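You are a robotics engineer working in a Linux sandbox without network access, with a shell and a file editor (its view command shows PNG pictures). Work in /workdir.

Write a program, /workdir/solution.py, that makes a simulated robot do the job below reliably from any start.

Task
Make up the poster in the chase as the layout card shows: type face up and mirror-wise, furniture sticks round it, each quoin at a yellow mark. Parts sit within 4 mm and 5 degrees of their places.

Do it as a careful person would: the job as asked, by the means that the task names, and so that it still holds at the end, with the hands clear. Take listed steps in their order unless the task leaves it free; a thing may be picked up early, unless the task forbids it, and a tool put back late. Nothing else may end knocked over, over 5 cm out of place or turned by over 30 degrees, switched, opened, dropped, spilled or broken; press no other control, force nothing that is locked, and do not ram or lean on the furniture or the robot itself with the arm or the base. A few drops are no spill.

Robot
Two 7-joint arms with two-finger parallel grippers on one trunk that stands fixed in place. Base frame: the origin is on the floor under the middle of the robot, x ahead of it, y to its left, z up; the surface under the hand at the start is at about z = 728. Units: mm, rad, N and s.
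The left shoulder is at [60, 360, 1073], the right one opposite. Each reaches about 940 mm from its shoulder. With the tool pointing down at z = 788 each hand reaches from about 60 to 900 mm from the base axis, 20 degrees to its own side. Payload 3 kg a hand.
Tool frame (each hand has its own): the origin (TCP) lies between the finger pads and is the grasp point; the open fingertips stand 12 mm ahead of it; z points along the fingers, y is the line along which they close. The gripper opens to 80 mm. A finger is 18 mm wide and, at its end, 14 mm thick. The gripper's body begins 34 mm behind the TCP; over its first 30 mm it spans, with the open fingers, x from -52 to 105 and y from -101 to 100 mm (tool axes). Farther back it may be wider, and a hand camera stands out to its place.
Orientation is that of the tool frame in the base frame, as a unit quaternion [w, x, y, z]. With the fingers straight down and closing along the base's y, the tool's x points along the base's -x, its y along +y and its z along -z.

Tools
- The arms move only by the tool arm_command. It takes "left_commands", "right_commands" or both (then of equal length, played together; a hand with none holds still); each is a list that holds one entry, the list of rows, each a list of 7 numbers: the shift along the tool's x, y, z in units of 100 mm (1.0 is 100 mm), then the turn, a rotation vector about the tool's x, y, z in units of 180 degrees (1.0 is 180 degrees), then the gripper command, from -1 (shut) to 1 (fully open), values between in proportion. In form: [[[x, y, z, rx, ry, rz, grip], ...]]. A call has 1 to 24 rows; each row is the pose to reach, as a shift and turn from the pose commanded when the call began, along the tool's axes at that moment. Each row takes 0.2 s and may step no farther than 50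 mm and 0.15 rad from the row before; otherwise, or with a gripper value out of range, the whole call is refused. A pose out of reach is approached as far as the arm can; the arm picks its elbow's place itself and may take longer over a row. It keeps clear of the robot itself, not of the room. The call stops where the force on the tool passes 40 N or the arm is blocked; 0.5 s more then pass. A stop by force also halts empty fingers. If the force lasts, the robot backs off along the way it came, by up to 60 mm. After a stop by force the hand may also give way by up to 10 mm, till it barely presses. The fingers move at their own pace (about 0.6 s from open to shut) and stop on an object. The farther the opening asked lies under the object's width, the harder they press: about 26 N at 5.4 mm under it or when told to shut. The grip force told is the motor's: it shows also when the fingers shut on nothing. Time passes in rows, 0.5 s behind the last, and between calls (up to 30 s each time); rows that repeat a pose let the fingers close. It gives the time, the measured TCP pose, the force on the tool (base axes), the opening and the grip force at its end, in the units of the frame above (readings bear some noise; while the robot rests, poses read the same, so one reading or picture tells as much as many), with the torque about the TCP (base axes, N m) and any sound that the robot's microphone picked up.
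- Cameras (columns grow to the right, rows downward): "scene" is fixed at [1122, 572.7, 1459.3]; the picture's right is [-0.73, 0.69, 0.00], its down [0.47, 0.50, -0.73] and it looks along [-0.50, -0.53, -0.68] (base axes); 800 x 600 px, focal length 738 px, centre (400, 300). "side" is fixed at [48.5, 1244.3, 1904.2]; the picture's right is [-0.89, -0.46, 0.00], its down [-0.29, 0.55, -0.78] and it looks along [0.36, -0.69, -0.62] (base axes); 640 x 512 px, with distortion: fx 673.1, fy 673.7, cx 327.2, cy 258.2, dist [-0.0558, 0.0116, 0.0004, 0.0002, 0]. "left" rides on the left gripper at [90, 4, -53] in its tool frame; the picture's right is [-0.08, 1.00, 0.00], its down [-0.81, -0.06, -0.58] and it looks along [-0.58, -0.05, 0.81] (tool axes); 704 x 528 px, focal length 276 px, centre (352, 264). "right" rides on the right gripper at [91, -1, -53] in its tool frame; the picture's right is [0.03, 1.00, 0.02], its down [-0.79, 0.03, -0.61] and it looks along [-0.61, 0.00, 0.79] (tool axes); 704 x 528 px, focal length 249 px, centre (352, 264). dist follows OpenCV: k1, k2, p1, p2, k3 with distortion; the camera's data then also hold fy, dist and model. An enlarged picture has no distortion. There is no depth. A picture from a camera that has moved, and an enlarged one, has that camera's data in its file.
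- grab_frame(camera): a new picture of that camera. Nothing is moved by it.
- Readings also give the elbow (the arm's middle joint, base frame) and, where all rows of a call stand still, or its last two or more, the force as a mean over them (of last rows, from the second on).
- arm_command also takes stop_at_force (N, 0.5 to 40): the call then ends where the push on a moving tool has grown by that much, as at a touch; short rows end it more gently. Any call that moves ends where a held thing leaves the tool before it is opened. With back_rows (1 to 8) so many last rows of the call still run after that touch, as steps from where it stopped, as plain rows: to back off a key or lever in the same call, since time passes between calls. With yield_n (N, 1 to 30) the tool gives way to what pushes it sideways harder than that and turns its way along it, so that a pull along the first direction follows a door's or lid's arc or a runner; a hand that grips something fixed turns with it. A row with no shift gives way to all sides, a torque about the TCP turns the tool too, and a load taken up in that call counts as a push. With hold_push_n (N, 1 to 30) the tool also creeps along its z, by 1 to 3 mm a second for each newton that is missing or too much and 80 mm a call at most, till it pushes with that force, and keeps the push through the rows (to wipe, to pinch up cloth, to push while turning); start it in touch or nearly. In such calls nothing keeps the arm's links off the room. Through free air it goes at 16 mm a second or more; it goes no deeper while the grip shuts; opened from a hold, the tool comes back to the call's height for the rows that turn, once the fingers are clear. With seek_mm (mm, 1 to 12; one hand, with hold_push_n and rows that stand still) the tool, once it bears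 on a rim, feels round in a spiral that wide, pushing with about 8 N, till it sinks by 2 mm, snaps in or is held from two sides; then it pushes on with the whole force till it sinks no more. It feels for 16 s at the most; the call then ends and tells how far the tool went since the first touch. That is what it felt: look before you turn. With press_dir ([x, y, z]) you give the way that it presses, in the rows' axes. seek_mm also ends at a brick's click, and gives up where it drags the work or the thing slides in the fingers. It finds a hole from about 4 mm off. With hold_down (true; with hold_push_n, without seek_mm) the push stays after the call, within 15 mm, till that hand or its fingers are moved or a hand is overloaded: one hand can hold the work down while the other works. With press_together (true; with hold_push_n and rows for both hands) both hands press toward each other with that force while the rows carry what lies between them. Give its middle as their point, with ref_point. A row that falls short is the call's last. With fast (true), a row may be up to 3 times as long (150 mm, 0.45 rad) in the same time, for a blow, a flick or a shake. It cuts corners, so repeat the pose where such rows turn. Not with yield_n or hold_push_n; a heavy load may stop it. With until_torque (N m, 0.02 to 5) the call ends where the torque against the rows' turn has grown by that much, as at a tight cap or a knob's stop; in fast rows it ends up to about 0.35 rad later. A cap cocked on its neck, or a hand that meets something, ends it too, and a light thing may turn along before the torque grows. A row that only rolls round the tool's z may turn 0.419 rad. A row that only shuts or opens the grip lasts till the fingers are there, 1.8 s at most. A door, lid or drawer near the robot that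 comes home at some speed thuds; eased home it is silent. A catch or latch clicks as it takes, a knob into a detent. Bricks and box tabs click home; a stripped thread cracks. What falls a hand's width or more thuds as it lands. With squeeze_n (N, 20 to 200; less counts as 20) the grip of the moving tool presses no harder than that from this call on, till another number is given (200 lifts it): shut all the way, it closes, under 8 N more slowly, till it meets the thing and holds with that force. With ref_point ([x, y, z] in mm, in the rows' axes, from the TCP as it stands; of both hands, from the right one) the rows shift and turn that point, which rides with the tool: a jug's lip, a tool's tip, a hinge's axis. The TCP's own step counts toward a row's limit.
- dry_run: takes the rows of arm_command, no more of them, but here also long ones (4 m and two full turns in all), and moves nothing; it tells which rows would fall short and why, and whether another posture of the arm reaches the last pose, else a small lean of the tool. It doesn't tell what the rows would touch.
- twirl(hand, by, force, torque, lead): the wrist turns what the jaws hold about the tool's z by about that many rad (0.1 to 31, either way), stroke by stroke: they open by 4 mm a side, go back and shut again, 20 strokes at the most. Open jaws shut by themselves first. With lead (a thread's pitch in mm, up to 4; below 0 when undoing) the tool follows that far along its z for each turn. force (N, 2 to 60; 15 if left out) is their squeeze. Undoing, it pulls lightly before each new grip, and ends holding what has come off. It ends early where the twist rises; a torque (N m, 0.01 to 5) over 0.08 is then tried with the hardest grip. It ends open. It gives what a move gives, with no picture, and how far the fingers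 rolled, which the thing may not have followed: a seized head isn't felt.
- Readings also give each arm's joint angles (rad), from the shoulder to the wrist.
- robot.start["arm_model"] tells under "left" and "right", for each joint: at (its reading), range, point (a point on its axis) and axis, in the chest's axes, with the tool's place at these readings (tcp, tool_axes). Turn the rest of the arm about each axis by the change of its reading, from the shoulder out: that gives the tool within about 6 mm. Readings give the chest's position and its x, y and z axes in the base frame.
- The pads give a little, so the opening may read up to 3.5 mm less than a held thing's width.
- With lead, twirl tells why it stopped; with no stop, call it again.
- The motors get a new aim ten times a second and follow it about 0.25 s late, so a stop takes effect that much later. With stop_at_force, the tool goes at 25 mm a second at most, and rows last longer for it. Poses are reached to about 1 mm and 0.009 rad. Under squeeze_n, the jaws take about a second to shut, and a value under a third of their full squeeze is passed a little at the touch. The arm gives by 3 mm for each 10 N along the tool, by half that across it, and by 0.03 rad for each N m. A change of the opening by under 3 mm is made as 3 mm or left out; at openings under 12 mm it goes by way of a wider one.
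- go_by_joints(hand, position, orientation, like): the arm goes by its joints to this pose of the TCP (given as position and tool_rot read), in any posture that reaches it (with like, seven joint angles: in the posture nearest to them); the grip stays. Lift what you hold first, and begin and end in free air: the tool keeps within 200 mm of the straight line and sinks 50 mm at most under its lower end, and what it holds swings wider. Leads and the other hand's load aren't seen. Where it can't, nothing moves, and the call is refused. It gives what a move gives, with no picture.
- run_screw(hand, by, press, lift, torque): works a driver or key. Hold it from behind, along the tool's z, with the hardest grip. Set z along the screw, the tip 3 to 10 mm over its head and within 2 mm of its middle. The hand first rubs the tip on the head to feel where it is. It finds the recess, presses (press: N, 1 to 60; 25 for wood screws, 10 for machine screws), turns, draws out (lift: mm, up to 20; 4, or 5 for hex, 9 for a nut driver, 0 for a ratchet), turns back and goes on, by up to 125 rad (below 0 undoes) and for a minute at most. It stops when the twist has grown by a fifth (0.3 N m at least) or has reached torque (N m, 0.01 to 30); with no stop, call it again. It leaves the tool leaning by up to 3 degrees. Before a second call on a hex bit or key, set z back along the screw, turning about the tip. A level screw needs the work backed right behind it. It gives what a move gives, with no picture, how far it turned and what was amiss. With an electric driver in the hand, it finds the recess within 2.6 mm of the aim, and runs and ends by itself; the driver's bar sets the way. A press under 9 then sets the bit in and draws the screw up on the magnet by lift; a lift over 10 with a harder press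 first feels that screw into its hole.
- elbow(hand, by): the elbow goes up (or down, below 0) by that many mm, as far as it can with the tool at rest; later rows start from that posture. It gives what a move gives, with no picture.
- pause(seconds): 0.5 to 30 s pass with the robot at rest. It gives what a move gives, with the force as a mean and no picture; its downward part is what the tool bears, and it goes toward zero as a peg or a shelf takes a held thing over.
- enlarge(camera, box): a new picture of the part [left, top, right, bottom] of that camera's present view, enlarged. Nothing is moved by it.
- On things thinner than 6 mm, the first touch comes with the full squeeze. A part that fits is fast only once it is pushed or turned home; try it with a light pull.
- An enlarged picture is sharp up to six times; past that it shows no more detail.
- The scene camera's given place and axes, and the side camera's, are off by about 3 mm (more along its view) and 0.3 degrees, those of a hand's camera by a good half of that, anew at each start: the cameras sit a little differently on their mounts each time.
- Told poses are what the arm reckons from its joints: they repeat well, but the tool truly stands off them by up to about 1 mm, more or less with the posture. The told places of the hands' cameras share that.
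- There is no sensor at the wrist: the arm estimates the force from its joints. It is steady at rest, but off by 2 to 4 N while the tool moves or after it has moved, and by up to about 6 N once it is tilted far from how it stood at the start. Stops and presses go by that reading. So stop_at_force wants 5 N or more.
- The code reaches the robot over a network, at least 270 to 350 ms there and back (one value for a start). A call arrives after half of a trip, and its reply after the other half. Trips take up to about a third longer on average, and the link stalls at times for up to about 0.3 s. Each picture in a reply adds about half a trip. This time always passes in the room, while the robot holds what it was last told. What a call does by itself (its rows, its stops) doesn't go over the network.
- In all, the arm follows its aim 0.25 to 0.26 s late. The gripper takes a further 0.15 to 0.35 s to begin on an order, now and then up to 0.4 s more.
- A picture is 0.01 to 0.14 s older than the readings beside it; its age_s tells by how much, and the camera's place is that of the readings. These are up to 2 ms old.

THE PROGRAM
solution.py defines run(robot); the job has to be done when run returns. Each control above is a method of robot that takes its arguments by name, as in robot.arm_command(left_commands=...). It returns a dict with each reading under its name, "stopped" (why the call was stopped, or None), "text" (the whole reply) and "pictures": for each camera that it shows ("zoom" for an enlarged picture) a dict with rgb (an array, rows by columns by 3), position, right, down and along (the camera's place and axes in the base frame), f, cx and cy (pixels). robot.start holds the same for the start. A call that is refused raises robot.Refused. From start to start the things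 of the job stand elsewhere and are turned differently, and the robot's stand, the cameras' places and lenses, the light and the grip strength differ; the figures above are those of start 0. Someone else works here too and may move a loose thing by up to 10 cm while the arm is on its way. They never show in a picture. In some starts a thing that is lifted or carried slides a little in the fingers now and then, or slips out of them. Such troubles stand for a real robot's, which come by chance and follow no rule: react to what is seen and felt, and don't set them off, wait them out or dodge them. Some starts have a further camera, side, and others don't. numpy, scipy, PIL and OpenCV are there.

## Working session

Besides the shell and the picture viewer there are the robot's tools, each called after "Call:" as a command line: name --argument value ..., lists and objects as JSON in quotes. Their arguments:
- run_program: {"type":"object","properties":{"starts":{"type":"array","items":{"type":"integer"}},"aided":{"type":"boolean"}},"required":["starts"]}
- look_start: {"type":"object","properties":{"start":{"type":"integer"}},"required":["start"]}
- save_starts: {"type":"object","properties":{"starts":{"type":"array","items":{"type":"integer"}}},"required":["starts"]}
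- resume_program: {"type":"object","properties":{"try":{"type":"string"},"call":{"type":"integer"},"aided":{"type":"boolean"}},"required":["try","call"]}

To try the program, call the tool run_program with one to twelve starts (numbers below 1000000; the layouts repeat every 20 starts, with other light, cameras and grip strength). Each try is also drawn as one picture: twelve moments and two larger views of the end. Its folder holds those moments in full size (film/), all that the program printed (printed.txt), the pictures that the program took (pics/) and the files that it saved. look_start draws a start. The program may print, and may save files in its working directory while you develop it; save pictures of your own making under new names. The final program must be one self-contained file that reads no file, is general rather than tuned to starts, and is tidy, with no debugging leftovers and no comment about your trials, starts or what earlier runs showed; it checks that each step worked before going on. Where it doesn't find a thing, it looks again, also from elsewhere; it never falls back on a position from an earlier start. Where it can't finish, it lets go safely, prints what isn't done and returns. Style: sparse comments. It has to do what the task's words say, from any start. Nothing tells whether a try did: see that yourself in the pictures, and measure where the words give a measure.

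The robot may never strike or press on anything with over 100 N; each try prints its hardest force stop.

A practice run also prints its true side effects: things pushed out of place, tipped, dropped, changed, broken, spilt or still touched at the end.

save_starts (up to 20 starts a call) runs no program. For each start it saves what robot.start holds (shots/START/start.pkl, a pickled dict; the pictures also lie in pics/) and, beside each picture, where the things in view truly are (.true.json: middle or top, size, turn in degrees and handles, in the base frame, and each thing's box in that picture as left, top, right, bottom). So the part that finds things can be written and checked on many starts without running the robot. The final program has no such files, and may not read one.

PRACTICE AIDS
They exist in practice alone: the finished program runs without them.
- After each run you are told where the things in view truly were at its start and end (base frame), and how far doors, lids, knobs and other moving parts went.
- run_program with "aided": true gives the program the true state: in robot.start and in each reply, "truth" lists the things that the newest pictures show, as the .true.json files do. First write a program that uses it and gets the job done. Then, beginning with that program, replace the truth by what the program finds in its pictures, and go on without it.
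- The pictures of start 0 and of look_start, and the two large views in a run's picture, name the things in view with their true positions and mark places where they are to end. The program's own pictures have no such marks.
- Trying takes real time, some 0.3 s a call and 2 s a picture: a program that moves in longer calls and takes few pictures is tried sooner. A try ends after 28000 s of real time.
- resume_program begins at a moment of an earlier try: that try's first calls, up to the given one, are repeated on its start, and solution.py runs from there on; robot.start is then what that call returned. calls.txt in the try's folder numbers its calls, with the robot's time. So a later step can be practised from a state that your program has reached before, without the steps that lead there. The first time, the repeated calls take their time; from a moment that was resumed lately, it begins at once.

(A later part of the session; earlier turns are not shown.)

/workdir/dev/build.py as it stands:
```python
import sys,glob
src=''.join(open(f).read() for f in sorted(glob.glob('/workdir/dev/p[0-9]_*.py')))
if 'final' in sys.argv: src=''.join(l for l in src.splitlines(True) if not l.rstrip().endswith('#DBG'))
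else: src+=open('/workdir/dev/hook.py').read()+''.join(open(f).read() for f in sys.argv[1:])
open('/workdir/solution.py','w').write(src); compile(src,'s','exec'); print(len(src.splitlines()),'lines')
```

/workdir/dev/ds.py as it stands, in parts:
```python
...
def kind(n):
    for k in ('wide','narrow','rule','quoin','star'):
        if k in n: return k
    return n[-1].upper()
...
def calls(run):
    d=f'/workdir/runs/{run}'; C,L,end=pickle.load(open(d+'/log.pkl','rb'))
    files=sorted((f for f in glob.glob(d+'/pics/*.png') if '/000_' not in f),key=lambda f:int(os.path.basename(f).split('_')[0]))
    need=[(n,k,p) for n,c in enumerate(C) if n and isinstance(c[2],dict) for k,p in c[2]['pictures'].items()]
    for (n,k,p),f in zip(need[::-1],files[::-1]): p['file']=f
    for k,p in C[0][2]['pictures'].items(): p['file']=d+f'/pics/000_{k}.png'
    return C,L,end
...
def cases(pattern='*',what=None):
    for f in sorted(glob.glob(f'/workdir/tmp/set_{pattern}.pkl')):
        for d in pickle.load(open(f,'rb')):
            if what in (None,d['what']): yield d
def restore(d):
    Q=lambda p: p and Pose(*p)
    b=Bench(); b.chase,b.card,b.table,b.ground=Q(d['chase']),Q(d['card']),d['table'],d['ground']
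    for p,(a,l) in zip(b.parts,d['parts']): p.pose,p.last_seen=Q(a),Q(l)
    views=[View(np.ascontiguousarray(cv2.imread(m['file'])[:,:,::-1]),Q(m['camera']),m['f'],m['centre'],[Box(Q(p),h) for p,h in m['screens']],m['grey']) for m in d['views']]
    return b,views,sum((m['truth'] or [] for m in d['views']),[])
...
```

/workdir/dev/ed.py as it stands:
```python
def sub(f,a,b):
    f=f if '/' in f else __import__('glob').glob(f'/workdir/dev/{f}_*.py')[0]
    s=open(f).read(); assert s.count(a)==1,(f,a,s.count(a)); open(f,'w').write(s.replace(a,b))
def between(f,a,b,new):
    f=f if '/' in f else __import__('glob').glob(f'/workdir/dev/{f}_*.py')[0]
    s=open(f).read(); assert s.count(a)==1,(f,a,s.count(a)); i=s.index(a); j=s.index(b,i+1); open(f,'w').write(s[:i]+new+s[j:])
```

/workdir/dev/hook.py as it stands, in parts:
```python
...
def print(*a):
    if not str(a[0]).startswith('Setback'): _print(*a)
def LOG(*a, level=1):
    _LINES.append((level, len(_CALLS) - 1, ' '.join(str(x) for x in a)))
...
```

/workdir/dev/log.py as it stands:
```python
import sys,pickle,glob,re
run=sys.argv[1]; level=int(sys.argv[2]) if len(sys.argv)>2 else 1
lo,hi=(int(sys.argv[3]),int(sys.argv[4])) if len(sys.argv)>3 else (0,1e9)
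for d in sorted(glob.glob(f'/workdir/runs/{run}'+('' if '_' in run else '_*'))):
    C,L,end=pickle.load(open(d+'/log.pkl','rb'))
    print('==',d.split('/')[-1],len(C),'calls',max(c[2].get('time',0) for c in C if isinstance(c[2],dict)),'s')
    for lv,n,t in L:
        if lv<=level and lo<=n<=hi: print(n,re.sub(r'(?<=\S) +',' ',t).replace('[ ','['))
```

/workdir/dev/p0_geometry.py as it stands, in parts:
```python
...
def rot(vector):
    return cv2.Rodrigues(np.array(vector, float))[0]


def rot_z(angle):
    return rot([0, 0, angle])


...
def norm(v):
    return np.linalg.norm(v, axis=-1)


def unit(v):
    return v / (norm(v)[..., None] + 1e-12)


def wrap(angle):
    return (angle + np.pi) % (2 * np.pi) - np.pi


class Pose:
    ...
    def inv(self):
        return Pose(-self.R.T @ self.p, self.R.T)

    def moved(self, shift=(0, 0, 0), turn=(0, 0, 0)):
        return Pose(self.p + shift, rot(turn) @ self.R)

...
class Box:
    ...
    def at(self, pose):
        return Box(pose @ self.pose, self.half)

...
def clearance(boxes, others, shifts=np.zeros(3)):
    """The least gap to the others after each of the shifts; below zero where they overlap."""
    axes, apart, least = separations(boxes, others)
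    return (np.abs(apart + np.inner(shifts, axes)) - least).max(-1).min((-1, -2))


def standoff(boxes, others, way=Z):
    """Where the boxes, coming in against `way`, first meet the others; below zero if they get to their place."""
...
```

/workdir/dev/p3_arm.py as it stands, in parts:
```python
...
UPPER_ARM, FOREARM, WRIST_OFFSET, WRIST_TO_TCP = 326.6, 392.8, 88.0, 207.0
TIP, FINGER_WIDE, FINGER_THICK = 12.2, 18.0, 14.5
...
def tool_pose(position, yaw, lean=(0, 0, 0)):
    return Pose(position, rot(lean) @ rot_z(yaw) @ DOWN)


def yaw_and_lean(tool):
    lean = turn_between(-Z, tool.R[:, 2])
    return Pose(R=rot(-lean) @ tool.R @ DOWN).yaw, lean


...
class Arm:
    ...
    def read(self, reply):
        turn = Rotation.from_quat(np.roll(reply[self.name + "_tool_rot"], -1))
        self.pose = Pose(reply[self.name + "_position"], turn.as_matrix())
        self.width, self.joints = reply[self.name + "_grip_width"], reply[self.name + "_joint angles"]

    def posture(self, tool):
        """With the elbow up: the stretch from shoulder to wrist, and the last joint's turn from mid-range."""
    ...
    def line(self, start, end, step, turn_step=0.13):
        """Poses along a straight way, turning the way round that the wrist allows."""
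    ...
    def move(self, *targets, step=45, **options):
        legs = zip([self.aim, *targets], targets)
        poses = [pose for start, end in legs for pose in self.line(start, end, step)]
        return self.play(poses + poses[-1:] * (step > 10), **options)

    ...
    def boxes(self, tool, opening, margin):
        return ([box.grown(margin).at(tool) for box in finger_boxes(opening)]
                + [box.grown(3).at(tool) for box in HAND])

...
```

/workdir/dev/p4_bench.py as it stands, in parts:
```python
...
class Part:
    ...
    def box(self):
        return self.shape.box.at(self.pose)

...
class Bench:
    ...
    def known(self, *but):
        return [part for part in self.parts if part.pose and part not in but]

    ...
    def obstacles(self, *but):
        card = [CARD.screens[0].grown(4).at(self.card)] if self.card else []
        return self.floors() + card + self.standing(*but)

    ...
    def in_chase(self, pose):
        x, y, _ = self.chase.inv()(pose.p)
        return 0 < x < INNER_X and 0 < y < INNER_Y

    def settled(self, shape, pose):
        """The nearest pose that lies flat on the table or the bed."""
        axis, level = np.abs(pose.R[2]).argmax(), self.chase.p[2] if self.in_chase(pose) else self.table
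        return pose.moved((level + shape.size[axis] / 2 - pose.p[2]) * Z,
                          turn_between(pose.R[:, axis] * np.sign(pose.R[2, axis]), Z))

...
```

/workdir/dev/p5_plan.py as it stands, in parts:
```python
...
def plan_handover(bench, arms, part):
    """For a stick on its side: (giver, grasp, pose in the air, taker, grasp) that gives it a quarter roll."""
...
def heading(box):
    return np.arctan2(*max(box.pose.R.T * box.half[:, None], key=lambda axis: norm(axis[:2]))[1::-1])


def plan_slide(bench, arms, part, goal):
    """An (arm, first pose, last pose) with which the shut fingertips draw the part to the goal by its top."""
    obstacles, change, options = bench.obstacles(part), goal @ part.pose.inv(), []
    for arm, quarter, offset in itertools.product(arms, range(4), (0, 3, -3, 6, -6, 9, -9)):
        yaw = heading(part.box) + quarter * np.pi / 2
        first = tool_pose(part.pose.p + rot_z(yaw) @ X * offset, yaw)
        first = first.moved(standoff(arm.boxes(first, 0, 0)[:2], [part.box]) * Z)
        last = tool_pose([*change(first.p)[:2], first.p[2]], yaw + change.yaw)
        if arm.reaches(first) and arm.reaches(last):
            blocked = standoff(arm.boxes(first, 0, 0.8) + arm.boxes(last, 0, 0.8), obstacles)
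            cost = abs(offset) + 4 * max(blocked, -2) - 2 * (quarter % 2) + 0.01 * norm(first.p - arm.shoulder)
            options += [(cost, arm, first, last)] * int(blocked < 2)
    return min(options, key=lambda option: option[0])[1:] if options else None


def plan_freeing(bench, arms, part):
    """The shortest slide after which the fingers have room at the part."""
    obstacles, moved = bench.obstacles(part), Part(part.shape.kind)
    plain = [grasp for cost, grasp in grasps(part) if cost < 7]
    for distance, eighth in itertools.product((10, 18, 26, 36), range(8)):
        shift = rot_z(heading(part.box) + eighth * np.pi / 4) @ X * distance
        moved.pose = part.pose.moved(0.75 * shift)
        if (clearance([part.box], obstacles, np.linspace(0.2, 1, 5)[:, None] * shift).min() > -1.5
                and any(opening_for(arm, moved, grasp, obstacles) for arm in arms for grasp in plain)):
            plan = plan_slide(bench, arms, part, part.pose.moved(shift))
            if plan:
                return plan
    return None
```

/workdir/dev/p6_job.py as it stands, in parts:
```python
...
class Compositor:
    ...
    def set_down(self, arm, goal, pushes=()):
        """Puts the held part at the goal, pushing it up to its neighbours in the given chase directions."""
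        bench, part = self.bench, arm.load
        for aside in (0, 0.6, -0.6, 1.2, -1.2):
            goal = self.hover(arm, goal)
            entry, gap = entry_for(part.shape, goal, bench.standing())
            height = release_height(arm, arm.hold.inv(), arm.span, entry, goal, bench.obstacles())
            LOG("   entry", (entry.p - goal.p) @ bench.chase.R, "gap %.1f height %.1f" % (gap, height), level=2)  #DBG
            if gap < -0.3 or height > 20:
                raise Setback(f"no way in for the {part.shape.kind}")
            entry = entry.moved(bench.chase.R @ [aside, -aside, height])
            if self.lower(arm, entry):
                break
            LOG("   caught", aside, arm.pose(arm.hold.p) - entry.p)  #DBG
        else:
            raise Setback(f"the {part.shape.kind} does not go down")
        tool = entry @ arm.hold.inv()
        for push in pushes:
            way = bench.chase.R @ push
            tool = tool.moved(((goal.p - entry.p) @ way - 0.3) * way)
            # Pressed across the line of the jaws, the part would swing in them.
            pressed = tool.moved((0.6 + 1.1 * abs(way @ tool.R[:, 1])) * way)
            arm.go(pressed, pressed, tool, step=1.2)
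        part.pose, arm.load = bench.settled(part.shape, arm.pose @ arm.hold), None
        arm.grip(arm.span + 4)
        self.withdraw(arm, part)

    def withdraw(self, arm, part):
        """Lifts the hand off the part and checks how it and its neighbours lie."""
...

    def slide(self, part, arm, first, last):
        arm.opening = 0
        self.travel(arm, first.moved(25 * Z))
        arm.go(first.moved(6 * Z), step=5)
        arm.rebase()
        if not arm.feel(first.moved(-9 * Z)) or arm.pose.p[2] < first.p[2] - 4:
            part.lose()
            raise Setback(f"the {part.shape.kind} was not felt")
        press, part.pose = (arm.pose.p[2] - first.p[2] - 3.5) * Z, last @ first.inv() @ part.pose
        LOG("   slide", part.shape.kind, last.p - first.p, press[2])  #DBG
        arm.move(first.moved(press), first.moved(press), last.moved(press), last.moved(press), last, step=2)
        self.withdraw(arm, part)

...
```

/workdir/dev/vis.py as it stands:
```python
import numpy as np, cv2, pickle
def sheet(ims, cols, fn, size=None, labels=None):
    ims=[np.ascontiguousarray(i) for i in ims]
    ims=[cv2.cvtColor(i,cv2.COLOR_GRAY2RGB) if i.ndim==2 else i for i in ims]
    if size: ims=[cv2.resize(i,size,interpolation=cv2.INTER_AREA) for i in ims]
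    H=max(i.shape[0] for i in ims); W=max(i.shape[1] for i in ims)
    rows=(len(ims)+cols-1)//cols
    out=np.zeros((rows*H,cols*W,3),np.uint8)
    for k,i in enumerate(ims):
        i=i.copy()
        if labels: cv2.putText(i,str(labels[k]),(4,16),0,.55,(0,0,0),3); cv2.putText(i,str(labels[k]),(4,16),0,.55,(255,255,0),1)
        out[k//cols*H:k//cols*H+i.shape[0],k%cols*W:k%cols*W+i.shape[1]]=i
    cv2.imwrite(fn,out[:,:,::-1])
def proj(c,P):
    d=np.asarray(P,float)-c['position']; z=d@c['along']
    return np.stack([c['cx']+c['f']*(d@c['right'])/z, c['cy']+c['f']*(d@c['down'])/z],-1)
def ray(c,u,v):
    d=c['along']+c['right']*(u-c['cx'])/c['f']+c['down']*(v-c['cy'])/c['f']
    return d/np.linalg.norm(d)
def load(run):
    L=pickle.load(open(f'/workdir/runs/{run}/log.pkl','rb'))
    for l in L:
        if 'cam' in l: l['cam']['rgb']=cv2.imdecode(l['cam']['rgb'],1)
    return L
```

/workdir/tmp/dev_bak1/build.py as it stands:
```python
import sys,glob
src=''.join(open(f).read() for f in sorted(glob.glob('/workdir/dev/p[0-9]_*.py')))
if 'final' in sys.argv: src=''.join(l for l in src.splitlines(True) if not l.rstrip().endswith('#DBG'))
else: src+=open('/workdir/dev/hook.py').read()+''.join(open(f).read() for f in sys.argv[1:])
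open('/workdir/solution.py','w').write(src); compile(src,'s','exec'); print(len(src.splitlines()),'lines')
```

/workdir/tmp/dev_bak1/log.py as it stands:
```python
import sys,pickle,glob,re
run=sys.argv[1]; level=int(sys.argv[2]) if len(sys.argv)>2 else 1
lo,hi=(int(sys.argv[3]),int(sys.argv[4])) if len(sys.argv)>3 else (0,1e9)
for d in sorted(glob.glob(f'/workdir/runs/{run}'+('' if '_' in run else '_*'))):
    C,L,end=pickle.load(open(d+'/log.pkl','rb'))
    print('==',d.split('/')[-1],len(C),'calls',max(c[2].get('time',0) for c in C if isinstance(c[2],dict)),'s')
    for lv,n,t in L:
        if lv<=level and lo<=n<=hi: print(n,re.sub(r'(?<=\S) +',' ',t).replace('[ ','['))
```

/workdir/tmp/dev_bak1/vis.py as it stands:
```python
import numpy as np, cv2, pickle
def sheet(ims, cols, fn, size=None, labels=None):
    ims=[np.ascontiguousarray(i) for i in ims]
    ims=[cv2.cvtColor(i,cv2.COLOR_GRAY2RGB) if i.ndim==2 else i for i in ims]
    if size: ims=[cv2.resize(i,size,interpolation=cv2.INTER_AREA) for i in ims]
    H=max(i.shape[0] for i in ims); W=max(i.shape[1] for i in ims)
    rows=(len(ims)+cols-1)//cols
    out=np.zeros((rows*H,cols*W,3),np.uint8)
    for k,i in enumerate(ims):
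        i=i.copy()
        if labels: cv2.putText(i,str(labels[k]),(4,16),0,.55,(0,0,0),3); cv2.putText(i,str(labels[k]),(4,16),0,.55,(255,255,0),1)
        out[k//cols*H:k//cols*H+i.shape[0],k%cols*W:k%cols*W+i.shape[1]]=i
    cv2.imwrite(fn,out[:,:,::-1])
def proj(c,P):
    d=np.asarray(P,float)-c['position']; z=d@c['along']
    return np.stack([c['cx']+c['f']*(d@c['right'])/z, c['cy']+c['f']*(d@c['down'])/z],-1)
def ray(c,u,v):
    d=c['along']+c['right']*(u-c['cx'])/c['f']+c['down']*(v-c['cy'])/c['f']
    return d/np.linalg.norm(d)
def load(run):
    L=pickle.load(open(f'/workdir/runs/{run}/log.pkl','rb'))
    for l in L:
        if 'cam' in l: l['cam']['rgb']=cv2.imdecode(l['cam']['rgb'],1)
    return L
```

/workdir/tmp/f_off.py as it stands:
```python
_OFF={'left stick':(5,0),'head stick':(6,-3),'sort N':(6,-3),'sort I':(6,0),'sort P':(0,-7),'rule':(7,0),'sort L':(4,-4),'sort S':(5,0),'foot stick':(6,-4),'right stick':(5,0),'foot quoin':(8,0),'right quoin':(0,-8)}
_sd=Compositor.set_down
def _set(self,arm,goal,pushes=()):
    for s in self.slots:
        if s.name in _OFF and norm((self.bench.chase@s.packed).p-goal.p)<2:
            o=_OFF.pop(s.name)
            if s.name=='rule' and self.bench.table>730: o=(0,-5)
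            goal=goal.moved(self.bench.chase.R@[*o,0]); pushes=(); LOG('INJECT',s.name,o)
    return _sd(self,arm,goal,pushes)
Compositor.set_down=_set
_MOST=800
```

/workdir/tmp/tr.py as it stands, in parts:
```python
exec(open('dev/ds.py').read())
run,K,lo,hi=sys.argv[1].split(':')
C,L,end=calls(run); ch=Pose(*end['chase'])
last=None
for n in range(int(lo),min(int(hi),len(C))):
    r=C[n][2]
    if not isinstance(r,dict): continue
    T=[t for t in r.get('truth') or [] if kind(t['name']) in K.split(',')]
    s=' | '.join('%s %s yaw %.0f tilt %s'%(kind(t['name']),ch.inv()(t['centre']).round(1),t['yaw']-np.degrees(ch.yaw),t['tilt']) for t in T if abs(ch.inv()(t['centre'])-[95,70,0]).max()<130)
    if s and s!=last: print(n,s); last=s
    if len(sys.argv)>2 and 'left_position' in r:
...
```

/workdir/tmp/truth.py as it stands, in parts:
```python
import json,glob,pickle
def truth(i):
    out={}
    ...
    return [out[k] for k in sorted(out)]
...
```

Call:
run_program --starts '[6,7]' --aided true

```text
start 6: the program crashed; ended at 1785 s after 800 calls; force stops 1, the hardest at 49 N; side effects: none; picture: runs/011_start6/film.png
truly, at the start (base frame, mm): wide furniture stick middle [702.0, -196.0, 735.0], turned -80.0 degrees; wide furniture stick middle [591.0, -244.0, 735.0], turned -88.0 degrees; poster letter t middle [559.0, 224.0, 739.0], turned -60.0 degrees; poster letter n middle [541.0, 423.0, 739.0], turned 96.0 degrees; poster letter i middle [776.0, 261.0, 739.0], turned -94.0 degrees; poster letter r middle [849.0, 292.0, 739.0], turned -162.0 degrees; poster letter p middle [680.0, 325.0, 739.0], turned 87.0 degrees; star ornament middle [634.0, 427.0, 739.0], turned -146.0 degrees; poster letter e middle [630.0, 203.0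, 739.0], turned 0.0 degrees; poster letter l middle [432.0, 197.0, 739.0], turned -13.0 degrees; poster letter a middle [690.0, 229.0, 739.0], turned -132.0 degrees; poster letter s middle [406.0, -218.0, 739.0], turned -34.0 degrees; thick brass rule middle [496.0, -178.0, 739.0], turned 92.0 degrees; narrow furniture stick middle [551.0, -193.0, 735.0], turned -98.0 degrees; narrow furniture stick middle [633.0, -168.0, 735.0], turned 101.0 degrees; poster quoin middle [387.0, -49.0, 736.0], turned -136.0 degrees
truly, at the end (base frame, mm): wide furniture stick middle [651.0, 37.0, 741.0], turned -94.0 degrees; wide furniture stick middle [597.0, 121.0, 741.0], turned 176.0 degrees; poster letter t middle [623.0, 94.0, 745.0], turned -94.0 degrees; poster letter n middle [621.0, 63.0, 745.0], turned -94.0 degrees; poster letter i middle [619.0, 39.0, 745.0], turned 86.0 degrees; poster letter r middle [618.0, 15.0, 745.0], turned -94.0 degrees; poster letter p middle [615.0, -15.0, 745.0], turned -94.0 degrees; star ornament middle [575.0, 100.0, 745.0], turned -94.0 degrees; poster letter e middle [573.0, 75.0, 745.0], turned -94.0 degrees; poster letter l middle [570.0, 48.0, 745.0], turned -94.0 degrees; poster letter a middle [570.0, 18.0, 745.0], turned -94.0 degrees; poster letter s middle [564.0, -15.0, 745.0], turned -93.0 degrees; thick brass rule middle [595.0, 41.0, 745.0], turned -94.0 degrees; narrow furniture stick middle [539.0, 39.0, 741.0], turned -94.0 degrees; narrow furniture stick middle [633.0, -168.0, 735.0], turned 101.0 degrees; poster quoin middle [387.0, -49.0, 736.0], turned -136.0 degrees
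CRASH
Traceback (most recent call last):
  File "solution.py", line 1623, in run
    if 'truth' in robot.start: rec.grab_frame(camera='scene')
                               ~~~~~~~~~~~~~~^^^^^^^^^^^^^^^^
  File "solution.py", line 1604, in call
    if len(_CALLS) > _MOST: raise RuntimeError('too many calls')
                            ^^^^^^^^^^^^^^^^^^^^^^^^^^^^^^^^^^^^
RuntimeError: too many calls

start 7: the program ran to its end; ended at 1496 s after 642 calls; force stops 1, the hardest at 40 N; side effects: none; picture: runs/011_start7/film.png
truly, at the start (base frame, mm): wide furniture stick middle [789.0, -347.0, 741.0], turned -105.0 degrees; wide furniture stick middle [633.0, -260.0, 741.0], turned 93.0 degrees; poster letter t middle [517.0, -424.0, 744.0], turned 138.0 degrees; poster letter n middle [647.0, 160.0, 744.0], turned 138.0 degrees; poster letter i middle [453.0, 261.0, 744.0], turned -43.0 degrees; poster letter r middle [428.0, -96.0, 744.0], turned 67.0 degrees; poster letter p middle [542.0, 382.0, 744.0], turned -84.0 degrees; star ornament middle [575.0, 293.0, 744.0], turned 158.0 degrees; poster letter e middle [572.0, 179.0, 744.0], turned 135.0 degrees; poster letter l middle [441.0, 68.0, 744.0], turned 112.0 degrees; poster letter a middle [708.0, 216.0, 744.0], turned 133.0 degrees; poster letter s middle [720.0, 30.0, 744.0], turned 177.0 degrees; thick brass rule middle [544.0, -267.0, 744.0], turned -100.0 degrees; narrow furniture stick middle [584.0, -291.0, 741.0], turned -88.0 degrees; narrow furniture stick middle [505.0, -247.0, 741.0], turned -85.0 degrees; poster quoin middle [448.0, -302.0, 741.0], turned -150.0 degrees
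truly, at the end (base frame, mm): wide furniture stick middle [653.0, -10.0, 747.0], turned -84.0 degrees; wide furniture stick middle [585.0, 63.0, 747.0], turned -174.0 degrees; poster letter t middle [616.0, 41.0, 750.0], turned -84.0 degrees; poster letter n middle [619.0, 11.0, 750.0], turned -84.0 degrees; poster letter i middle [622.0, -14.0, 750.0], turned -84.0 degrees; poster letter r middle [625.0, -37.0, 750.0], turned -84.0 degrees; poster letter p middle [628.0, -67.0, 750.0], turned -84.0 degrees; star ornament middle [568.0, 39.0, 750.0], turned -84.0 degrees; poster letter e middle [571.0, 13.0, 750.0], turned -84.0 degrees; poster letter l middle [574.0, -13.0, 750.0], turned -84.0 degrees; poster letter a middle [577.0, -42.0, 750.0], turned -84.0 degrees; poster letter s middle [580.0, -73.0, 750.0], turned -84.0 degrees; thick brass rule middle [598.0, -16.0, 750.0], turned 96.0 degrees; narrow furniture stick middle [602.0, -92.0, 747.0], turned 6.0 degrees; narrow furniture stick middle [547.0, -22.0, 747.0], turned 96.0 degrees; poster quoin middle [533.0, -23.0, 747.0], turned 96.0 degrees
The forme is made up.
```

```bash
cd /workdir && sed -i "s/        if 'truth' in robot.start: rec.grab_frame(camera='scene')/        if 'truth' in robot.start and len(_CALLS) < _MOST: rec.grab_frame(camera='scene')/" dev/hook.py; python3 dev/log.py 011_start7 1 | grep -v "play.*changed by" | cut -c1-110; cat > tmp/sl.py <<'E'
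exec(open('dev/ds.py').read())
for run in sys.argv[1:]:
    C,L,end=calls(run); ch=Pose(*end['chase'])
    for lv,n,t in L:
        if t.startswith('   slide'):
            K=t.split()[1]; h='left' if 'left_commands' in C[n][1] else 'right'
            p0=np.array(C[n][2][h+'_position'])
            def T(n): return min((t for t in C[n][2]['truth'] if kind(t['name'])==K),key=lambda t:norm(t['centre']-p0))
            try: a,b=T(n),T(n+3)
            except ValueError: continue
            r=C[n+1][2]
            print(run[-2:],n,K,'tool',ch.inv()(p0).round(1),((r[h+'_position']-p0)@ch.R).round(1),'part',ch.inv()(a['centre'])[:2].round(1),((np.subtract(b['centre'],a['centre']))@ch.R).round(1),b['yaw']-a['yaw'],T(n+1)['tilt'])
E
python3 tmp/sl.py 011_start7; grep -n "limit" runs/011_start*/calls.txt | head -3 | cut -c1-200
```

```text
== 011_start7 643 calls 1495.4 s
32 calibrated right 738.60 2.44 [512.43 66.64 738.5 ] [-1.02 -0.41 -1.18] [-2.61 1.39 -1.04] 0.85 3
43 calibrated left 738.00 -0.50 [512.61 66.26 737.92] [-0.09 2.11 0.38] [1.08 -1.28 -3.96] 0.84 3
51 INJECT left stick (5, 0)
60 SETBACK the left stick is not seen in its place
60 CHORE inspect [] 1
66 CHORE nudge ['left stick'] 1
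70    slide wide [0.07 6.79 0. ] -4.410085681220721
82 INJECT head stick (6, -3)
91 SETBACK the head stick is not seen in its place
91 CHORE inspect [] 2
97 CHORE nudge ['head stick'] 1
100    slide wide [3.95 10.03 0. ] -3.824132167020707
104    refresh wide [0.66 0.64] 0.79 [-2.02 -4.9 0.41]
130 INJECT sort N (6, -3)
139 SETBACK the sort N is not seen in its place
139 CHORE inspect [] 3
145 CHORE nudge ['sort N'] 1
149    slide N [4.32 9.5 0. ] -4.1775693510466
160 INJECT sort I (6, 0)
172    refresh R [0.18 0.18] 0.18 None
172 SETBACK the R has moved
173 CHORE hunt ['R'] 1
179    found ('0.94', array([464.28, -43.99, 12.76]), array([0., -0., 1.]))
179 CHORE inspect [] 4
185 CHORE nudge ['sort I'] 1
188    slide I [3.13 6.97 0. ] -2.8691169591776315
192    refresh I [0.49 0.48] 0.65 None
192 CHORE hunt ['I'] 1
198    found ('0.85', array([622.08, -15.79, 18.76]), array([0., -0., 1.]))
198 CHORE fill ['sort R'] 2
225 INJECT sort P (0, -7)
235 SETBACK the sort P is not seen in its place
235 CHORE inspect [] 5
241    refresh I [0.65 0.65] 0.43 [0.33 -0. -0.35]
241 CHORE nudge ['sort P'] 1
245    slide P [8.64 5.57 0. ] -2.054176455225843
256 INJECT rule (0, -5)
265 SETBACK the rule is not seen in its place
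265 CHORE inspect [] 6
271    refresh I [0.7 0.69] 0.49 [-0.12 -0.53 -0.01]
271 CHORE nudge ['rule'] 1
274    slide rule [6.74 4.85 0. ] -3.59296124100581
278    refresh rule [0.43 0.38] 0.71 [-5.96 -5.43 -0.57]
278 CHORE nudge ['rule'] 2
281    slide rule [5.84 5.51 0. ] -2.8068733681346885
285    refresh rule [0.35 0.35] 0.69 None
285    refresh I [0.69 0.69] 0.58 [0.19 -0.01 0.07]
285    refresh P [0.69 0.7 ] 0.52 [-0.16 0.05 0.14]
285 CHORE hunt ['rule'] 1
291    found ('0.85', array([593.43, -17.61, 18.82]), array([0., -0., 1.]))
291 CHORE nudge ['rule'] 3
294    slide rule [6.89 4.15 0. ] -4.007116629376014
298    refresh rule [0.42 0.35] 0.71 [-5.94 -4.87 -0.74]
298 CHORE fill ['rule'] 2
301    slide rule [-25.84 -2.91 0. ] -2.754811218326722
305    refresh rule [0.39 0.37] 0.55 None
305 CHORE hunt ['rule'] 1
311    found ('0.74', array([579.72, -18.92, 9.82]), array([-0., -1., 0.]))
311    refresh rule [0.71 0.71] 0.67 [0.01 0.03 0.07]
311    refresh I [0.7 0.71] 0.41 [0.13 -0.08 -0.04]
311 CHORE fill ['rule'] 3
315    slide rule [-17.89 -1.97 0. ] -3.462567525244822
319 CHORE fill ['rule'] 4
328    hold 0.90 30 [2.86 -0.05 -0.35] [-0.01 -0.49 -0.59]
334    handover [-0.84 -1.91 -0.07]
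341 CHORE lay_aside ['left'] 1
341    aside rule [0. 0. 1.] [420. -60. 743.57]
342    play left None [48.11 4.58 16.28] [0.94 -1.11 -2.08]
342 SETBACK the arm fell short
346 CHORE lay_aside ['left'] 2
346    aside rule [0. 0. 1.] [480. 300. 743.57]
355 CHORE inspect [] 7
361    refresh I [0.67 0.67] 0.41 [0.48 -0.41 -0.21]
361 CHORE fill ['rule'] 5
418    refresh wide [0.72 0.72] 0.66 [-1.31 -0.04 0.03]
426 INJECT sort L (4, -4)
436 SETBACK the sort L is not seen in its place
436 CHORE inspect [] 8
443    refresh I [0.67 0.7 ] 0.48 [0.61 -0.06 -0.23]
443 CHORE nudge ['sort L'] 1
447    slide L [2.87 7.09 0. ] -3.1907983598106284
451    refresh L [0.37 0.44] 0.90 [-1.94 -4.12 0.32]
480 INJECT sort S (5, 0)
489 SETBACK the sort S is not seen in its place
489 CHORE inspect [] 9
495 CHORE nudge ['sort S'] 1
498    slide S [3.52 8.33 0. ] -3.273208064236428
502    refresh S [0.34 0.52] 0.87 [-2.06 -3.52 -0.05]
510 INJECT foot stick (6, -4)
520 SETBACK the foot stick is not seen in its place
520 CHORE inspect [] 10
526 CHORE nudge ['foot stick'] 1
530    slide narrow [5.25 7.55 0. ] -3.1348850016991037
531    play right the force on the tool passed its limit at 40 [-1.11 -3.09 0.27] [-0. 0. 0.]
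534 CHORE nudge ['foot stick'] 2
537    slide narrow [-0.79 -1.13 0. ] -3.614961212330286
549 INJECT right stick (5, 0)
565 INJECT foot quoin (8, 0)
571    caught 0 [-0.08 -0.02 5.47]
580 SETBACK the foot quoin is not seen in its place
580 CHORE inspect [] 11
587 CHORE nudge ['foot quoin'] 1
591    slide quoin [-0.92 9.65 0. ] -3.3730698336704563
595 CHORE nudge ['right stick'] 1
598    slide narrow [0.5 7.02 0. ] -3.944487253286411
602    refresh narrow [0.53 0.59] 0.88 [0.76 -4.08 0.49]
611 INJECT right quoin (0, -8)
620 SETBACK the right quoin is not seen in its place
620 CHORE inspect [] 12
626    refresh I [0.65 0.66] 0.49 [-0.08 -0.15 -0.21]
626 CHORE nudge ['right quoin'] 1
630    slide quoin [8.69 2.11 0. ] -2.1546099453679517
634 CHORE inspect [] 13
641 open []
t7 70 wide tool [18.6 70.7 27.7] [-7.4  0.8  0.9] part [15.2 70.5] [-4.   0.4 -0. ] 0.0 0
t7 100 wide tool [ 97.6 125.6  28.4] [-10.4   5.5  -0. ] part [ 97.2 128.7] [-4.7  2.5 -0. ] 0.0 0
t7 149 N tool [73.4 96.9 35. ] [-9.9  6.1  0.2] part [73.5 97.1] [-5.7  2.7 -0. ] 0.0 0
t7 188 I tool [101.7  98.1  35.8] [-4.6  4.6 -0. ] part [95.8 98.7] [-1.9  1.2 -0. ] 0.0 1
t7 245 P tool [147.3  94.   36. ] [-3.3  8.8 -0.2] part [147.6  93.9] [-2.3  6.3 -0. ] -1.0 0
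t7 274 rule tool [92.1 71.8 35.8] [-3.2  6.9 -0.1] part [92.8 71.8] [0. 0. 0.] 0.0 0
t7 281 rule tool [93.2 72.6 35.7] [-4.1  5.8  0.3] part [92.8 71.8] [-1.   0.1 -0. ] -1.0 12
t7 294 rule tool [92.  71.9 35.7] [-2.7  6.   0.1] part [91.8 71.9] [0. 0. 0.] 0.0 0
t7 301 rule tool [92.4 69.6 35.7] [  2.  -26.5  -1. ] part [91.8 71.9] [  0.4 -14.1  -8. ] 0.0 90
t7 315 rule tool [91.6 58.2 18.6] [  1.4 -19.5  -0.3] part [92.3 57.8] [  1.1 -17.2   0. ] 1.0 90
t7 447 L tool [90.2 50.9 35.7] [-5.4  4.  -0. ] part [89.5 51.1] [-2.9  1.3 -0. ] 0.0 0
t7 498 S tool [150.5  50.8  35.9] [-7.4  4.  -0. ] part [150.8  50.2] [-4.9  1.5 -0. ] 0.0 0
t7 530 narrow tool [97.  12.6 28.5] [-3.7  4.5 -0.1] part [98.2 20.9] [-5.6  3.6 -0. ] -1.0 0
t7 537 narrow tool [90.2 18.5 28.4] [ 0.8 -0.7  0. ] part [92.6 24.6] [ 0.9 -1.1  0. ] 0.0 0
t7 591 quoin tool [99.5  8.9 29.4] [-9.7  1.5 -0.1] part [100.    9.6] [-8.   0.9 -0. ] 1.0 0
t7 598 narrow tool [179.7  70.7  28.6] [-7.   1.2  0.2] part [171.1  70.1] [-3.9  1.4 -0. ] 0.0 0
t7 630 quoin tool [182.9  64.5  29.6] [-1.4  6.1 -0.2] part [91.  10.7] [0. 0. 0.] 0.0 0
```

```bash
cd /workdir && python3 - <<'E'
exec(open('dev/ds.py').read())
C,L,end=calls('011_start7'); ch=Pose(*end['chase'])
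def P(n,h):
    r=C[n][2]; return Pose(r[h+'_position'],Rotation.from_quat(np.roll(r[h+'_tool_rot'],-1)).as_matrix())
for n in (529,530,531,532): t=ch.inv()@P(n,'right'); print(n,t.p,t.R[:,0],C[n][2]['stopped'] and C[n][2]['stopped'][:30],len(C[n][1]['right_commands'][0]),np.array(C[n][2]['right_ft_force'])@ch.R)
class R: start=dict(C[0][2],pictures={k:dict(p,rgb=np.zeros((528,704,3))) for k,p in C[0][2]['pictures'].items()})
a=Arm(R,'left')
for n in range(329,347):
    if 'left_position' in C[n][2] and 'right_commands' not in C[n][1]:
        t=P(n,'left'); print(n,C[n][0][:5],t.p.round(),'%.2f'%yaw_and_lean(t)[0],yaw_and_lean(t)[1],np.array(a.posture(t)),np.array(C[n][2]['left_joint angles']))
t=P(341,'left')
for row in C[342][1]['left_commands'][0][::3]:
    q=t@Pose(np.array(row[:3])*100,rot(np.array(row[3:6])*np.pi)); print(q.p.round(),'%.2f'%yaw_and_lean(q)[0],yaw_and_lean(q)[1],np.array(a.posture(q)))
print(C[342][2]['text'][:600])
print([j['range'] for j in C[0][2]['arm_model']['left']['joints']] if 'joints' in C[0][2]['arm_model']['left'] else C[0][2]['arm_model']['left'].keys())
E
python3 tmp/tr.py 011_start7:narrow,L,A,E:526:534; ls runs/011_start6; tail -n 5 runs/011_start6/calls.txt | cut -c1-200
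```

```text
529 [97.27 11.96 34.35] [-0.  1.  0.] None 4 [0.89 0.81 2.8 ]
530 [97.04 12.59 28.55] [0. 1. 0.] stopped in row 7 (right hand): 9 [ 1.59 -0.18  0.8 ]
531 [93.33 17.13 28.44] [-0.  1. -0.] stopped in row 9 (right hand): 11 [ 1.56 -0.48  0.5 ]
532 [92.81 17.29 48.54] [-0.  1. -0.] None 3 [0.25 0.47 0.3 ]
329 arm_c [462. 209. 929.] -2.17 [-0.5  -0.51  0.  ] [285.31  -2.38] [ 0.26 -0.14  0.18  2.7   1.99  0.27 -3.64]
330 arm_c [449. 185. 923.] -2.36 [-0.54 -0.56  0.  ] [294.51  -2.87] [-0.89 -1.14  1.5   2.86  2.23  1.15 -3.29]
331 arm_c [437. 107. 894.] 0.72 [-0.54 -0.56  0.  ] [353.12  -0.23] [-1.05 -0.21  1.73  2.6   2.52  0.36 -0.98]
332 arm_c [427.  29. 866.] -2.48 [-0.55 -0.56  0.  ] [409.28   2.38] [-1.6  -0.28  2.41  2.43  2.82  0.3   1.91]
333 arm_c [426.  26. 865.] -2.36 [-0.55 -0.56  0.  ] [410.53   2.48] [-1.63 -0.28  2.44  2.42  2.83  0.29  2.02]
335 arm_c [426.  26. 865.] -2.36 [-0.55 -0.56  0.  ] [410.99   2.48] [-1.63 -0.28  2.44  2.42  2.83  0.29  2.02]
336 arm_c [447.   4. 835.] -2.36 [-0.55 -0.56  0.  ] [443.01   2.45] [-1.73 -0.42  2.55  2.32  2.82  0.33  2.09]
337 arm_c [448.   2. 833.] -2.36 [-0.55 -0.56  0.  ] [445.     2.45] [-1.74 -0.43  2.56  2.31  2.82  0.33  2.09]
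338 arm_c [448.   2. 833.] -2.35 [-0.54 -0.55  0.  ] [446.58   2.47] [-1.76 -0.43  2.58  2.3   2.81  0.32  2.09]
342 arm_c [447.   4. 833.] -2.22 [-0.54 -0.52  0.  ] [448.33   2.76] [-2.05 -0.38  2.84  2.28  2.85  0.26  2.09]
343 arm_c [430.   4. 915.] 0.98 [-0.54 -0.52  0.  ] [424.67   0.12] [-0.85 -0.65  1.77  2.48  2.24  0.45  0.06]
344 arm_c [413.   4. 997.] -2.09 [-0.53 -0.52  0.  ] [296.78  -0.58] [-0.59 -1.38  1.44  2.63  2.02  1.04 -2.39]
345 arm_c [ 413.    3. 1000.] -2.22 [-0.54 -0.52  0.  ] [297.64  -0.72] [-0.59 -1.4   1.43  2.63  2.01  1.06 -2.51]
346 go_by [ 620.  490. 1000.] -0.00 [-0.  0.  0.] [505.51   0.55] [-0.26  0.16  0.03  2.06 -0.    0.93 -0.23]
[448.   2. 833.] -2.36 [-0.54 -0.55  0.  ] [447.19   2.45]
[442.   2. 830.] -2.01 [-0.51 -0.52  0.  ] [451.2    2.78]
[435.   1. 828.] -1.66 [-0.48 -0.5   0.  ] [455.4   3.1]
[429.   1. 826.] -1.31 [-0.46 -0.47  0.  ] [459.72  -2.89]
[422.   1. 824.] -0.96 [-0.43 -0.44  0.  ] [463.44  -2.69]
[416.   0. 822.] -0.62 [-0.4  -0.41  0.  ] [456.4   -2.85]
[409.  -0. 820.] -0.27 [-0.37 -0.38  0.  ] [406.42   2.81]
[403.  -0. 817.] 0.08 [-0.34 -0.35  0.  ] [377.58   2.7 ]
time: 821.9
left_position: [446.9, 3.9, 832.6]
left_tool_rot: [0.347, 0.835, 0.413, 0.11]
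left_ft_force: [0.7, 0.6, -1.4]
left_torque: [-0.03, -0.06, -0.05]
left_grip_width: 5.8
left_grasp_force: 22.1
left_joint angles: [-2.053, -0.379, 2.843, 2.281, 2.847, 0.264, 2.087]
left_elbow: [170.0, 202.2, 1337.0]
left hand out of reach, approached as far as the arm can: row 3 (row 3: joint 3, 5, 7 at its end (1 is at the shoulder); short by 3.0 mm and 0.087 rad)
right_position: [619.6, -490.6, 999.8]
right_tool_rot: [-0.002, 0.001, 1.0, 0.0]
right_ft_force: [0.5, -1.4, -0.5]
right_torque: [0.19, 0.03,
dict_keys(['at', 'range', 'point', 'axis', 'slides', 'tcp', 'tool_axes'])
526 E [59.4 51.4 11.6] yaw -0 tilt 0 | L [85.6 52.5 11.6] yaw -0 tilt 0 | A [114.8  52.3  11.7] yaw -0 tilt 0 | narrow [98.2 20.9  8.6] yaw 181 tilt 0
531 E [59.5 52.4 11.6] yaw -0 tilt 0 | L [85.6 52.5 11.6] yaw -0 tilt 0 | A [114.8  52.3  11.7] yaw -0 tilt 0 | narrow [92.6 24.6  8.6] yaw 180 tilt 0
calls.txt
film
film.png
pics
printed.txt
solution.py
796 1779.1 s arm_command
797 1779.4 s enlarge
798 1781.8 s arm_command
799 1782.2 s enlarge
800 1784.6 s arm_command
```

```bash
cd /workdir && cat > tmp/j2.py <<'E'
exec(open('dev/ds.py').read())
rows=[]
for d in sorted(glob.glob('runs/0*/log.pkl')):
    try: C,L,end=pickle.load(open(d,'rb'))
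    except Exception: continue
    for n,c in enumerate(C):
        r=c[2]
        for h,side in(('left',1),('right',-1)):
            if isinstance(r,dict) and h+'_commands' in c[1]:
                t=Pose(r[h+'_position'],Rotation.from_quat(np.roll(r[h+'_tool_rot'],-1)).as_matrix())
                x,y,z=t.R.T; sh=np.array([60,360*side,1073])
                flange, elbow = t.p - WRIST_TO_TCP * z - sh, np.zeros(3)
                for _ in range(3):
                    out = unit(flange - elbow - (flange - elbow) @ z * z)
                    wrist = flange - WRIST_OFFSET * out
                    stretch, along = norm(wrist), unit(wrist)
                    foot = (stretch ** 2 + UPPER_ARM ** 2 - FOREARM ** 2) / (2 * stretch)
                    elbow = foot * along + np.sqrt(max(UPPER_ARM ** 2 - foot ** 2, 0)) * unit(Z - along[2] * along)
                roll=wrap(np.arctan2(-out @ y, -out @ x) + side * np.pi / 4); J=r[h+'_joint angles']
                rows.append(((wrist-elbow)@out/FOREARM,out@along,stretch,roll-J[6]-side*np.pi/4,J[4],J[5],J[3],np.arccos(-z[2]),(flange-elbow)@unit(flange-flange@z*z)))
print(C[0][2]['arm_model']['left']['range'])
A=np.array(rows)
for lo,hi in zip([-200,50,100,125,150,175,200,250,300],[50,100,125,150,175,200,250,300,600]):
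    B=A[(A[:,8]>lo)&(A[:,8]<=hi)]
    if len(B): print(lo,hi,len(B),'rollerr',np.percentile(abs(B[:,3]),[50,100]),'j5',np.percentile(abs(B[:,4]),[50,100]),'j6',np.percentile(B[:,5],[0,50]),'lean',np.percentile(B[:,7],[0,100]),'stretch',B[:,2].min().round())
E
python3 tmp/j2.py
```

```text
[[-2.86234, 2.86234], [-1.72788, 1.72788], [-2.86234, 2.86234], [0.10472, 3.03687], [-2.86234, 2.86234], [-0.57596, 3.12414], [-3.64774, 2.07694]]
-200 50 10 rollerr [0.34 0.72] j5 [2.82 2.85] j6 [0.26 0.33] lean [0.75 0.78] stretch 295.0
50 100 8 rollerr [0.43 1.02] j5 [0.26 2.02] j6 [-0.31 -0.23] lean [0.2  0.79] stretch 252.0
100 125 7 rollerr [0.04 0.54] j5 [0.21 0.97] j6 [-0.2  -0.15] lean [0.2  0.79] stretch 240.0
125 150 7 rollerr [0.26 0.45] j5 [0.99 1.45] j6 [-0.15 -0.07] lean [0.43 0.78] stretch 414.0
150 175 17 rollerr [2.73 6.12] j5 [0.15 1.24] j6 [-0.11 -0.04] lean [0.   0.43] stretch 266.0
175 200 45 rollerr [0.65 6.24] j5 [0.41 1.24] j6 [-0.01  0.08] lean [nan nan] stretch 265.0
200 250 266 rollerr [0.72 6.35] j5 [0.48 2.05] j6 [0.08 0.2 ] lean [nan nan] stretch 257.0
250 300 480 rollerr [0.61 6.21] j5 [0.33 1.52] j6 [0.22 0.33] lean [nan nan] stretch 291.0
300 600 5653 rollerr [0.52 6.9 ] j5 [0.36 1.72] j6 [0.35 0.76] lean [nan nan] stretch 288.0/workdir/tmp/j2.py:20: RuntimeWarning: invalid value encountered in arccos
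  rows.append(((wrist-elbow)@out/FOREARM,out@along,stretch,roll-J[6]-side*np.pi/4,J[4],J[5],J[3],np.arccos(-z[2]),(flange-elbow)@unit(flange-flange@z*z)))
```

```bash
cd /workdir && grep -l handover tmp/*.py; grep -c . tmp/t[5-8].py; cat tmp/t8.py | head -50
```

```text
tmp/t5.py:26
tmp/t6.py:16
tmp/t7.py:19
tmp/t8.py:23
exec(open('dev/ds.py').read())
class A(Arm):
    def __init__(s,name): s.name=name; s.side=1 if name=='left' else -1; s.shoulder=np.array([60,360*s.side,1073])
ARMS=[A('left'),A('right')]
def benches():
    for r,(cp,cR,card,table,parts) in pickle.load(open('tmp/benches.pkl','rb')).items():
        b=Bench(); b.chase=Pose(cp,cR); b.card=card and Pose(*card); b.table=table
        for p,(k,q) in zip(b.parts,parts): p.pose=q and Pose(*q)
        yield r,b
LINES=[['T','N','I','R','P'],['star','E','L','A','S']]
if __name__=='__main__':
  for r,b in benches():
    done=[];out=[];t0=time.time()
    for s in forme(LINES):
        P=[p for p in b.parts if p.shape is s.shape and p not in done]; p=P[0]; goal=b.chase@s.packed
        if p.pose:
            pl=plan_setting(ARMS,p,goal,b)
            if pl:
                e=entry_for(p.shape,pl[3],b.standing(p))[0]; h=release_height(pl[1],pl[2].tool,pl[2].width,e,pl[3],b.obstacles(p))
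                out.append(f"{s.shape.kind[:2]}:{pl[1].name[0]}{pl[2].cost:.0f}/{h:.0f}")
            else: out.append(s.shape.kind[:2]+':NONE')
        p.pose=goal; done.append(p)
    print(r,' '.join(out),'%.0fs'%(time.time()-t0))
```

```bash
cd /workdir && python3 - <<'E'
exec(open('dev/ed.py').read())
between('p3',"    def posture(self, tool):","    def line(self",'''    def posture(self, tool):
        """With the elbow up: the stretch to the wrist, the last joint's turn from mid-range, and the wrist's bend."""
        x, y, z = tool.R.T
        flange, elbow = tool.p - WRIST_TO_TCP * z - self.shoulder, np.zeros(3)
        for _ in range(3):
            out = unit(flange - elbow - (flange - elbow) @ z * z)
            wrist = flange - WRIST_OFFSET * out
            stretch, along = norm(wrist), unit(wrist)
            foot = (stretch ** 2 + UPPER_ARM ** 2 - FOREARM ** 2) / (2 * stretch)
            elbow = foot * along + np.sqrt(max(UPPER_ARM ** 2 - foot ** 2, 0)) * unit(Z - along[2] * along)
        roll = wrap(np.arctan2(-out @ y, -out @ x) + self.side * np.pi / 4)
        return stretch, roll, (flange - elbow) @ unit(flange - flange @ z * z) / FOREARM

    def reaches(self, tool):
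        stretch, roll, bend = self.posture(tool)
        return 190 < stretch < 708 and abs(roll) < 2.72 and bend > 0.35 and self.side * tool.p[1] > -230

''')
E
cat > tmp/h1.py <<'E'
exec(open('dev/ds.py').read())
class A(Arm):
    def __init__(s,name): s.name=name; s.side=1 if name=='left' else -1; s.shoulder=np.array([60,360*s.side,1073]); s.home=tool_pose([620, 490 * s.side, 1000], 0)
ARMS=[A('left'),A('right')]
if __name__=='__main__':
  rng=np.random.default_rng(1)
  for i,d in enumerate(cases('*','refresh')):
    if i%25: continue
    b,V,T=restore(d)
    ps=[p for p in b.known() if p.shape.long and not b.in_chase(p.pose)]
    if not ps: continue
    p=ps[rng.integers(len(ps))]; p.pose=b.settled(p.shape,p.pose@Pose(R=rot(rng.choice([-1,1])*np.pi/2*X))); t0=time.time()
    pl=plan_handover(b,ARMS,p)
    if not pl: print(d['run'],d['n'],p.shape.kind,None,'%.1f'%(time.time()-t0)); continue
    g,f,pose,t,s=pl; out=[]
    for arm,tool in ((g,pose@f.tool),(t,pose@s.tool)):
        way=[tool,tool@Pose(-45*Z),tool.moved([0,180*arm.side,90]),arm.home]
        ps=np.array([arm.posture(q) for a,c in zip(way,way[1:]) for q in arm.line(a,c,20)])
        out.append((ps[:,0].min(),ps[:,0].max(),abs(ps[:,1]).max(),abs(np.diff(ps[:,1])).sum(),ps[:,2].min()))
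    print(d['run'],d['n'],p.shape.kind,pose.p[:2],np.array(out).ravel().round(1),'%.1f'%(time.time()-t0))
E
python3 tmp/h1.py
```

```text
009_start0 44 rule [660.  20.] [469.4 512.6   0.6   0.3   0.8 505.  617.4   2.7   3.4   0.9] 0.1
009_start0 289 narrow [ 700. -260.] [505.  678.6   0.6   1.    1.1 481.6 683.9   1.7   2.9   0.4] 0.2
009_start1 167 narrow [ 420. -200.] [396.3 534.7   2.7   3.4   0.5 249.3 505.    0.6   0.8   0.7] 0.1
009_start1 377 narrow [ 580. -220.] [402.2 505.    0.6   0.6   0.8 488.2 646.2   2.6   3.3   0.8] 0.0
009_start3 113 narrow [ 700. -260.] [505.  678.3   0.6   1.    1.1 481.2 685.4   1.7   2.9   0.4] 0.1
009_start3 331 narrow [ 420. -220.] [252.1 505.    0.6   0.8   0.7 400.3 547.1   2.7   3.4   0.5] 0.1
009_start4 242 narrow [ 600. -180.] [416.6 505.    0.6   0.5   0.8 496.1 636.9   2.6   3.3   0.8] 0.0
010_start1 120 narrow [ 520. -160.] [341.6 505.    0.6   0.6   0.7 456.4 571.4   2.7   3.4   0.7] 0.0
010_start1 352 narrow [ 520. -220.] [346.  505.    0.6   0.7   0.8 460.9 605.6   2.6   3.4   0.7] 0.0
010_start4 208 narrow [ 600. -180.] [416.6 505.    0.6   0.5   0.8 496.1 636.9   2.6   3.3   0.8] 0.0
010_start5 77 narrow [ 760. -160.] [505.  716.9   0.6   0.9   1.1 499.7 676.1   1.9   3.    0.5] 0.0
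010_start5 313 narrow [ 760. -180.] [505.  716.9   0.6   0.9   1.1 499.3 686.    1.9   3.    0.5] 0.0
010_start6 198 narrow [ 560. -180.] [479.6 610.1   2.6   3.4   0.8 380.  505.    0.6   0.6   0.8] 0.0
010_start7 77 narrow [ 440. -200.] [410.  543.7   2.7   3.4   0.5 266.7 505.    0.6   0.7   0.7] 0.0
010_start7 303 narrow [ 600. -220.] [419.4 505.    0.6   0.5   0.9 495.3 659.    2.5   3.3   0.9] 0.0
010_start8 177 narrow [ 720. -220.] [505.  685.3   0.6   0.9   1.1 488.2 675.1   1.8   3.    0.4] 0.0
```

```bash
cd /workdir && python3 - <<'E'
exec(open('dev/ed.py').read())
between('p5',"def plan_slide(","    obstacles, change, options",'''def topples(part, shift):
    """Whether the part would keel over if drawn this way by its top."""
    return part.shape.kind == "rule" and abs(part.pose.R[2, 2]) > 0.9 and abs(shift @ part.pose.R[:, 1]) > 3


def plan_push(bench, arms, part, goal):
    """Like plan_slide, but the shut fingers push the part by the foot of its long side."""
    side = -np.sign((goal.p - part.pose.p) @ part.pose.R[:, 1]) * Y
    reach, low = (part.shape.size[1] + FINGER_WIDE) / 2, (TIP - part.shape.size[2] / 2) * Z
    for arm, turn in itertools.product(arms, (np.pi / 2, -np.pi / 2)):
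        first, last = (tool_pose(pose(side * (reach + gap)) + low, heading(part.shape.box.at(pose)) + turn)
                       for pose, gap in ((part.pose, 3), (goal, 0)))
        if (arm.reaches(first) and arm.reaches(last)
                and standoff(arm.boxes(first, 0, 1), bench.obstacles(part)) < 3):
            return arm, first, last, -4
    return None


def plan_slide(bench, arms, part, goal):
    """An (arm, first pose, last pose, press) with which the shut fingertips draw the part to the goal by its top."""
    if topples(part, goal.p - part.pose.p) and (plan := plan_push(bench, arms, part, goal)):
        return plan
''')
sub('p5',"[(cost, arm, first, last)] *","[(cost, arm, first, last, 3.2)] *")
between('p5',"    for distance, eighth in itertools.product((10","        if (clearance([part.box], obstacles, np.lin",'''    shifts = [rot_z(heading(part.box) + k * np.pi / 4) @ X * far for far in (10, 18, 29, 38) for k in range(8)]
    for shift in sorted(shifts, key=lambda shift: topples(part, shift)):
        moved.pose = part.pose.moved(shift - 3 * unit(shift))
''')
between('p6',"    def slide(self","        arm.opening = 0","    def slide(self, part, arm, first, last, press):\n")
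between('p6',"        press, part.pose = (arm.pose","        self.withdraw(arm, part)\n\n    def rearrange",'''        down, part.pose = (arm.pose.p[2] - first.p[2] - press) * Z, last @ first.inv() @ part.pose
        LOG("   slide", part.shape.kind, last.p - first.p, down[2])  #DBG
        arm.move(first.moved(down), first.moved(down), last.moved(down), last.moved(down), step=2)
''')
E
sed -i "s/if s.name=='rule' and self.bench.table>730: o=(0,-5)/if s.name=='rule' and self.bench.table>729: o=(4,-5)/" tmp/f_off.py; python3 dev/build.py tmp/f_off.py
```

```text
1657 lines
```

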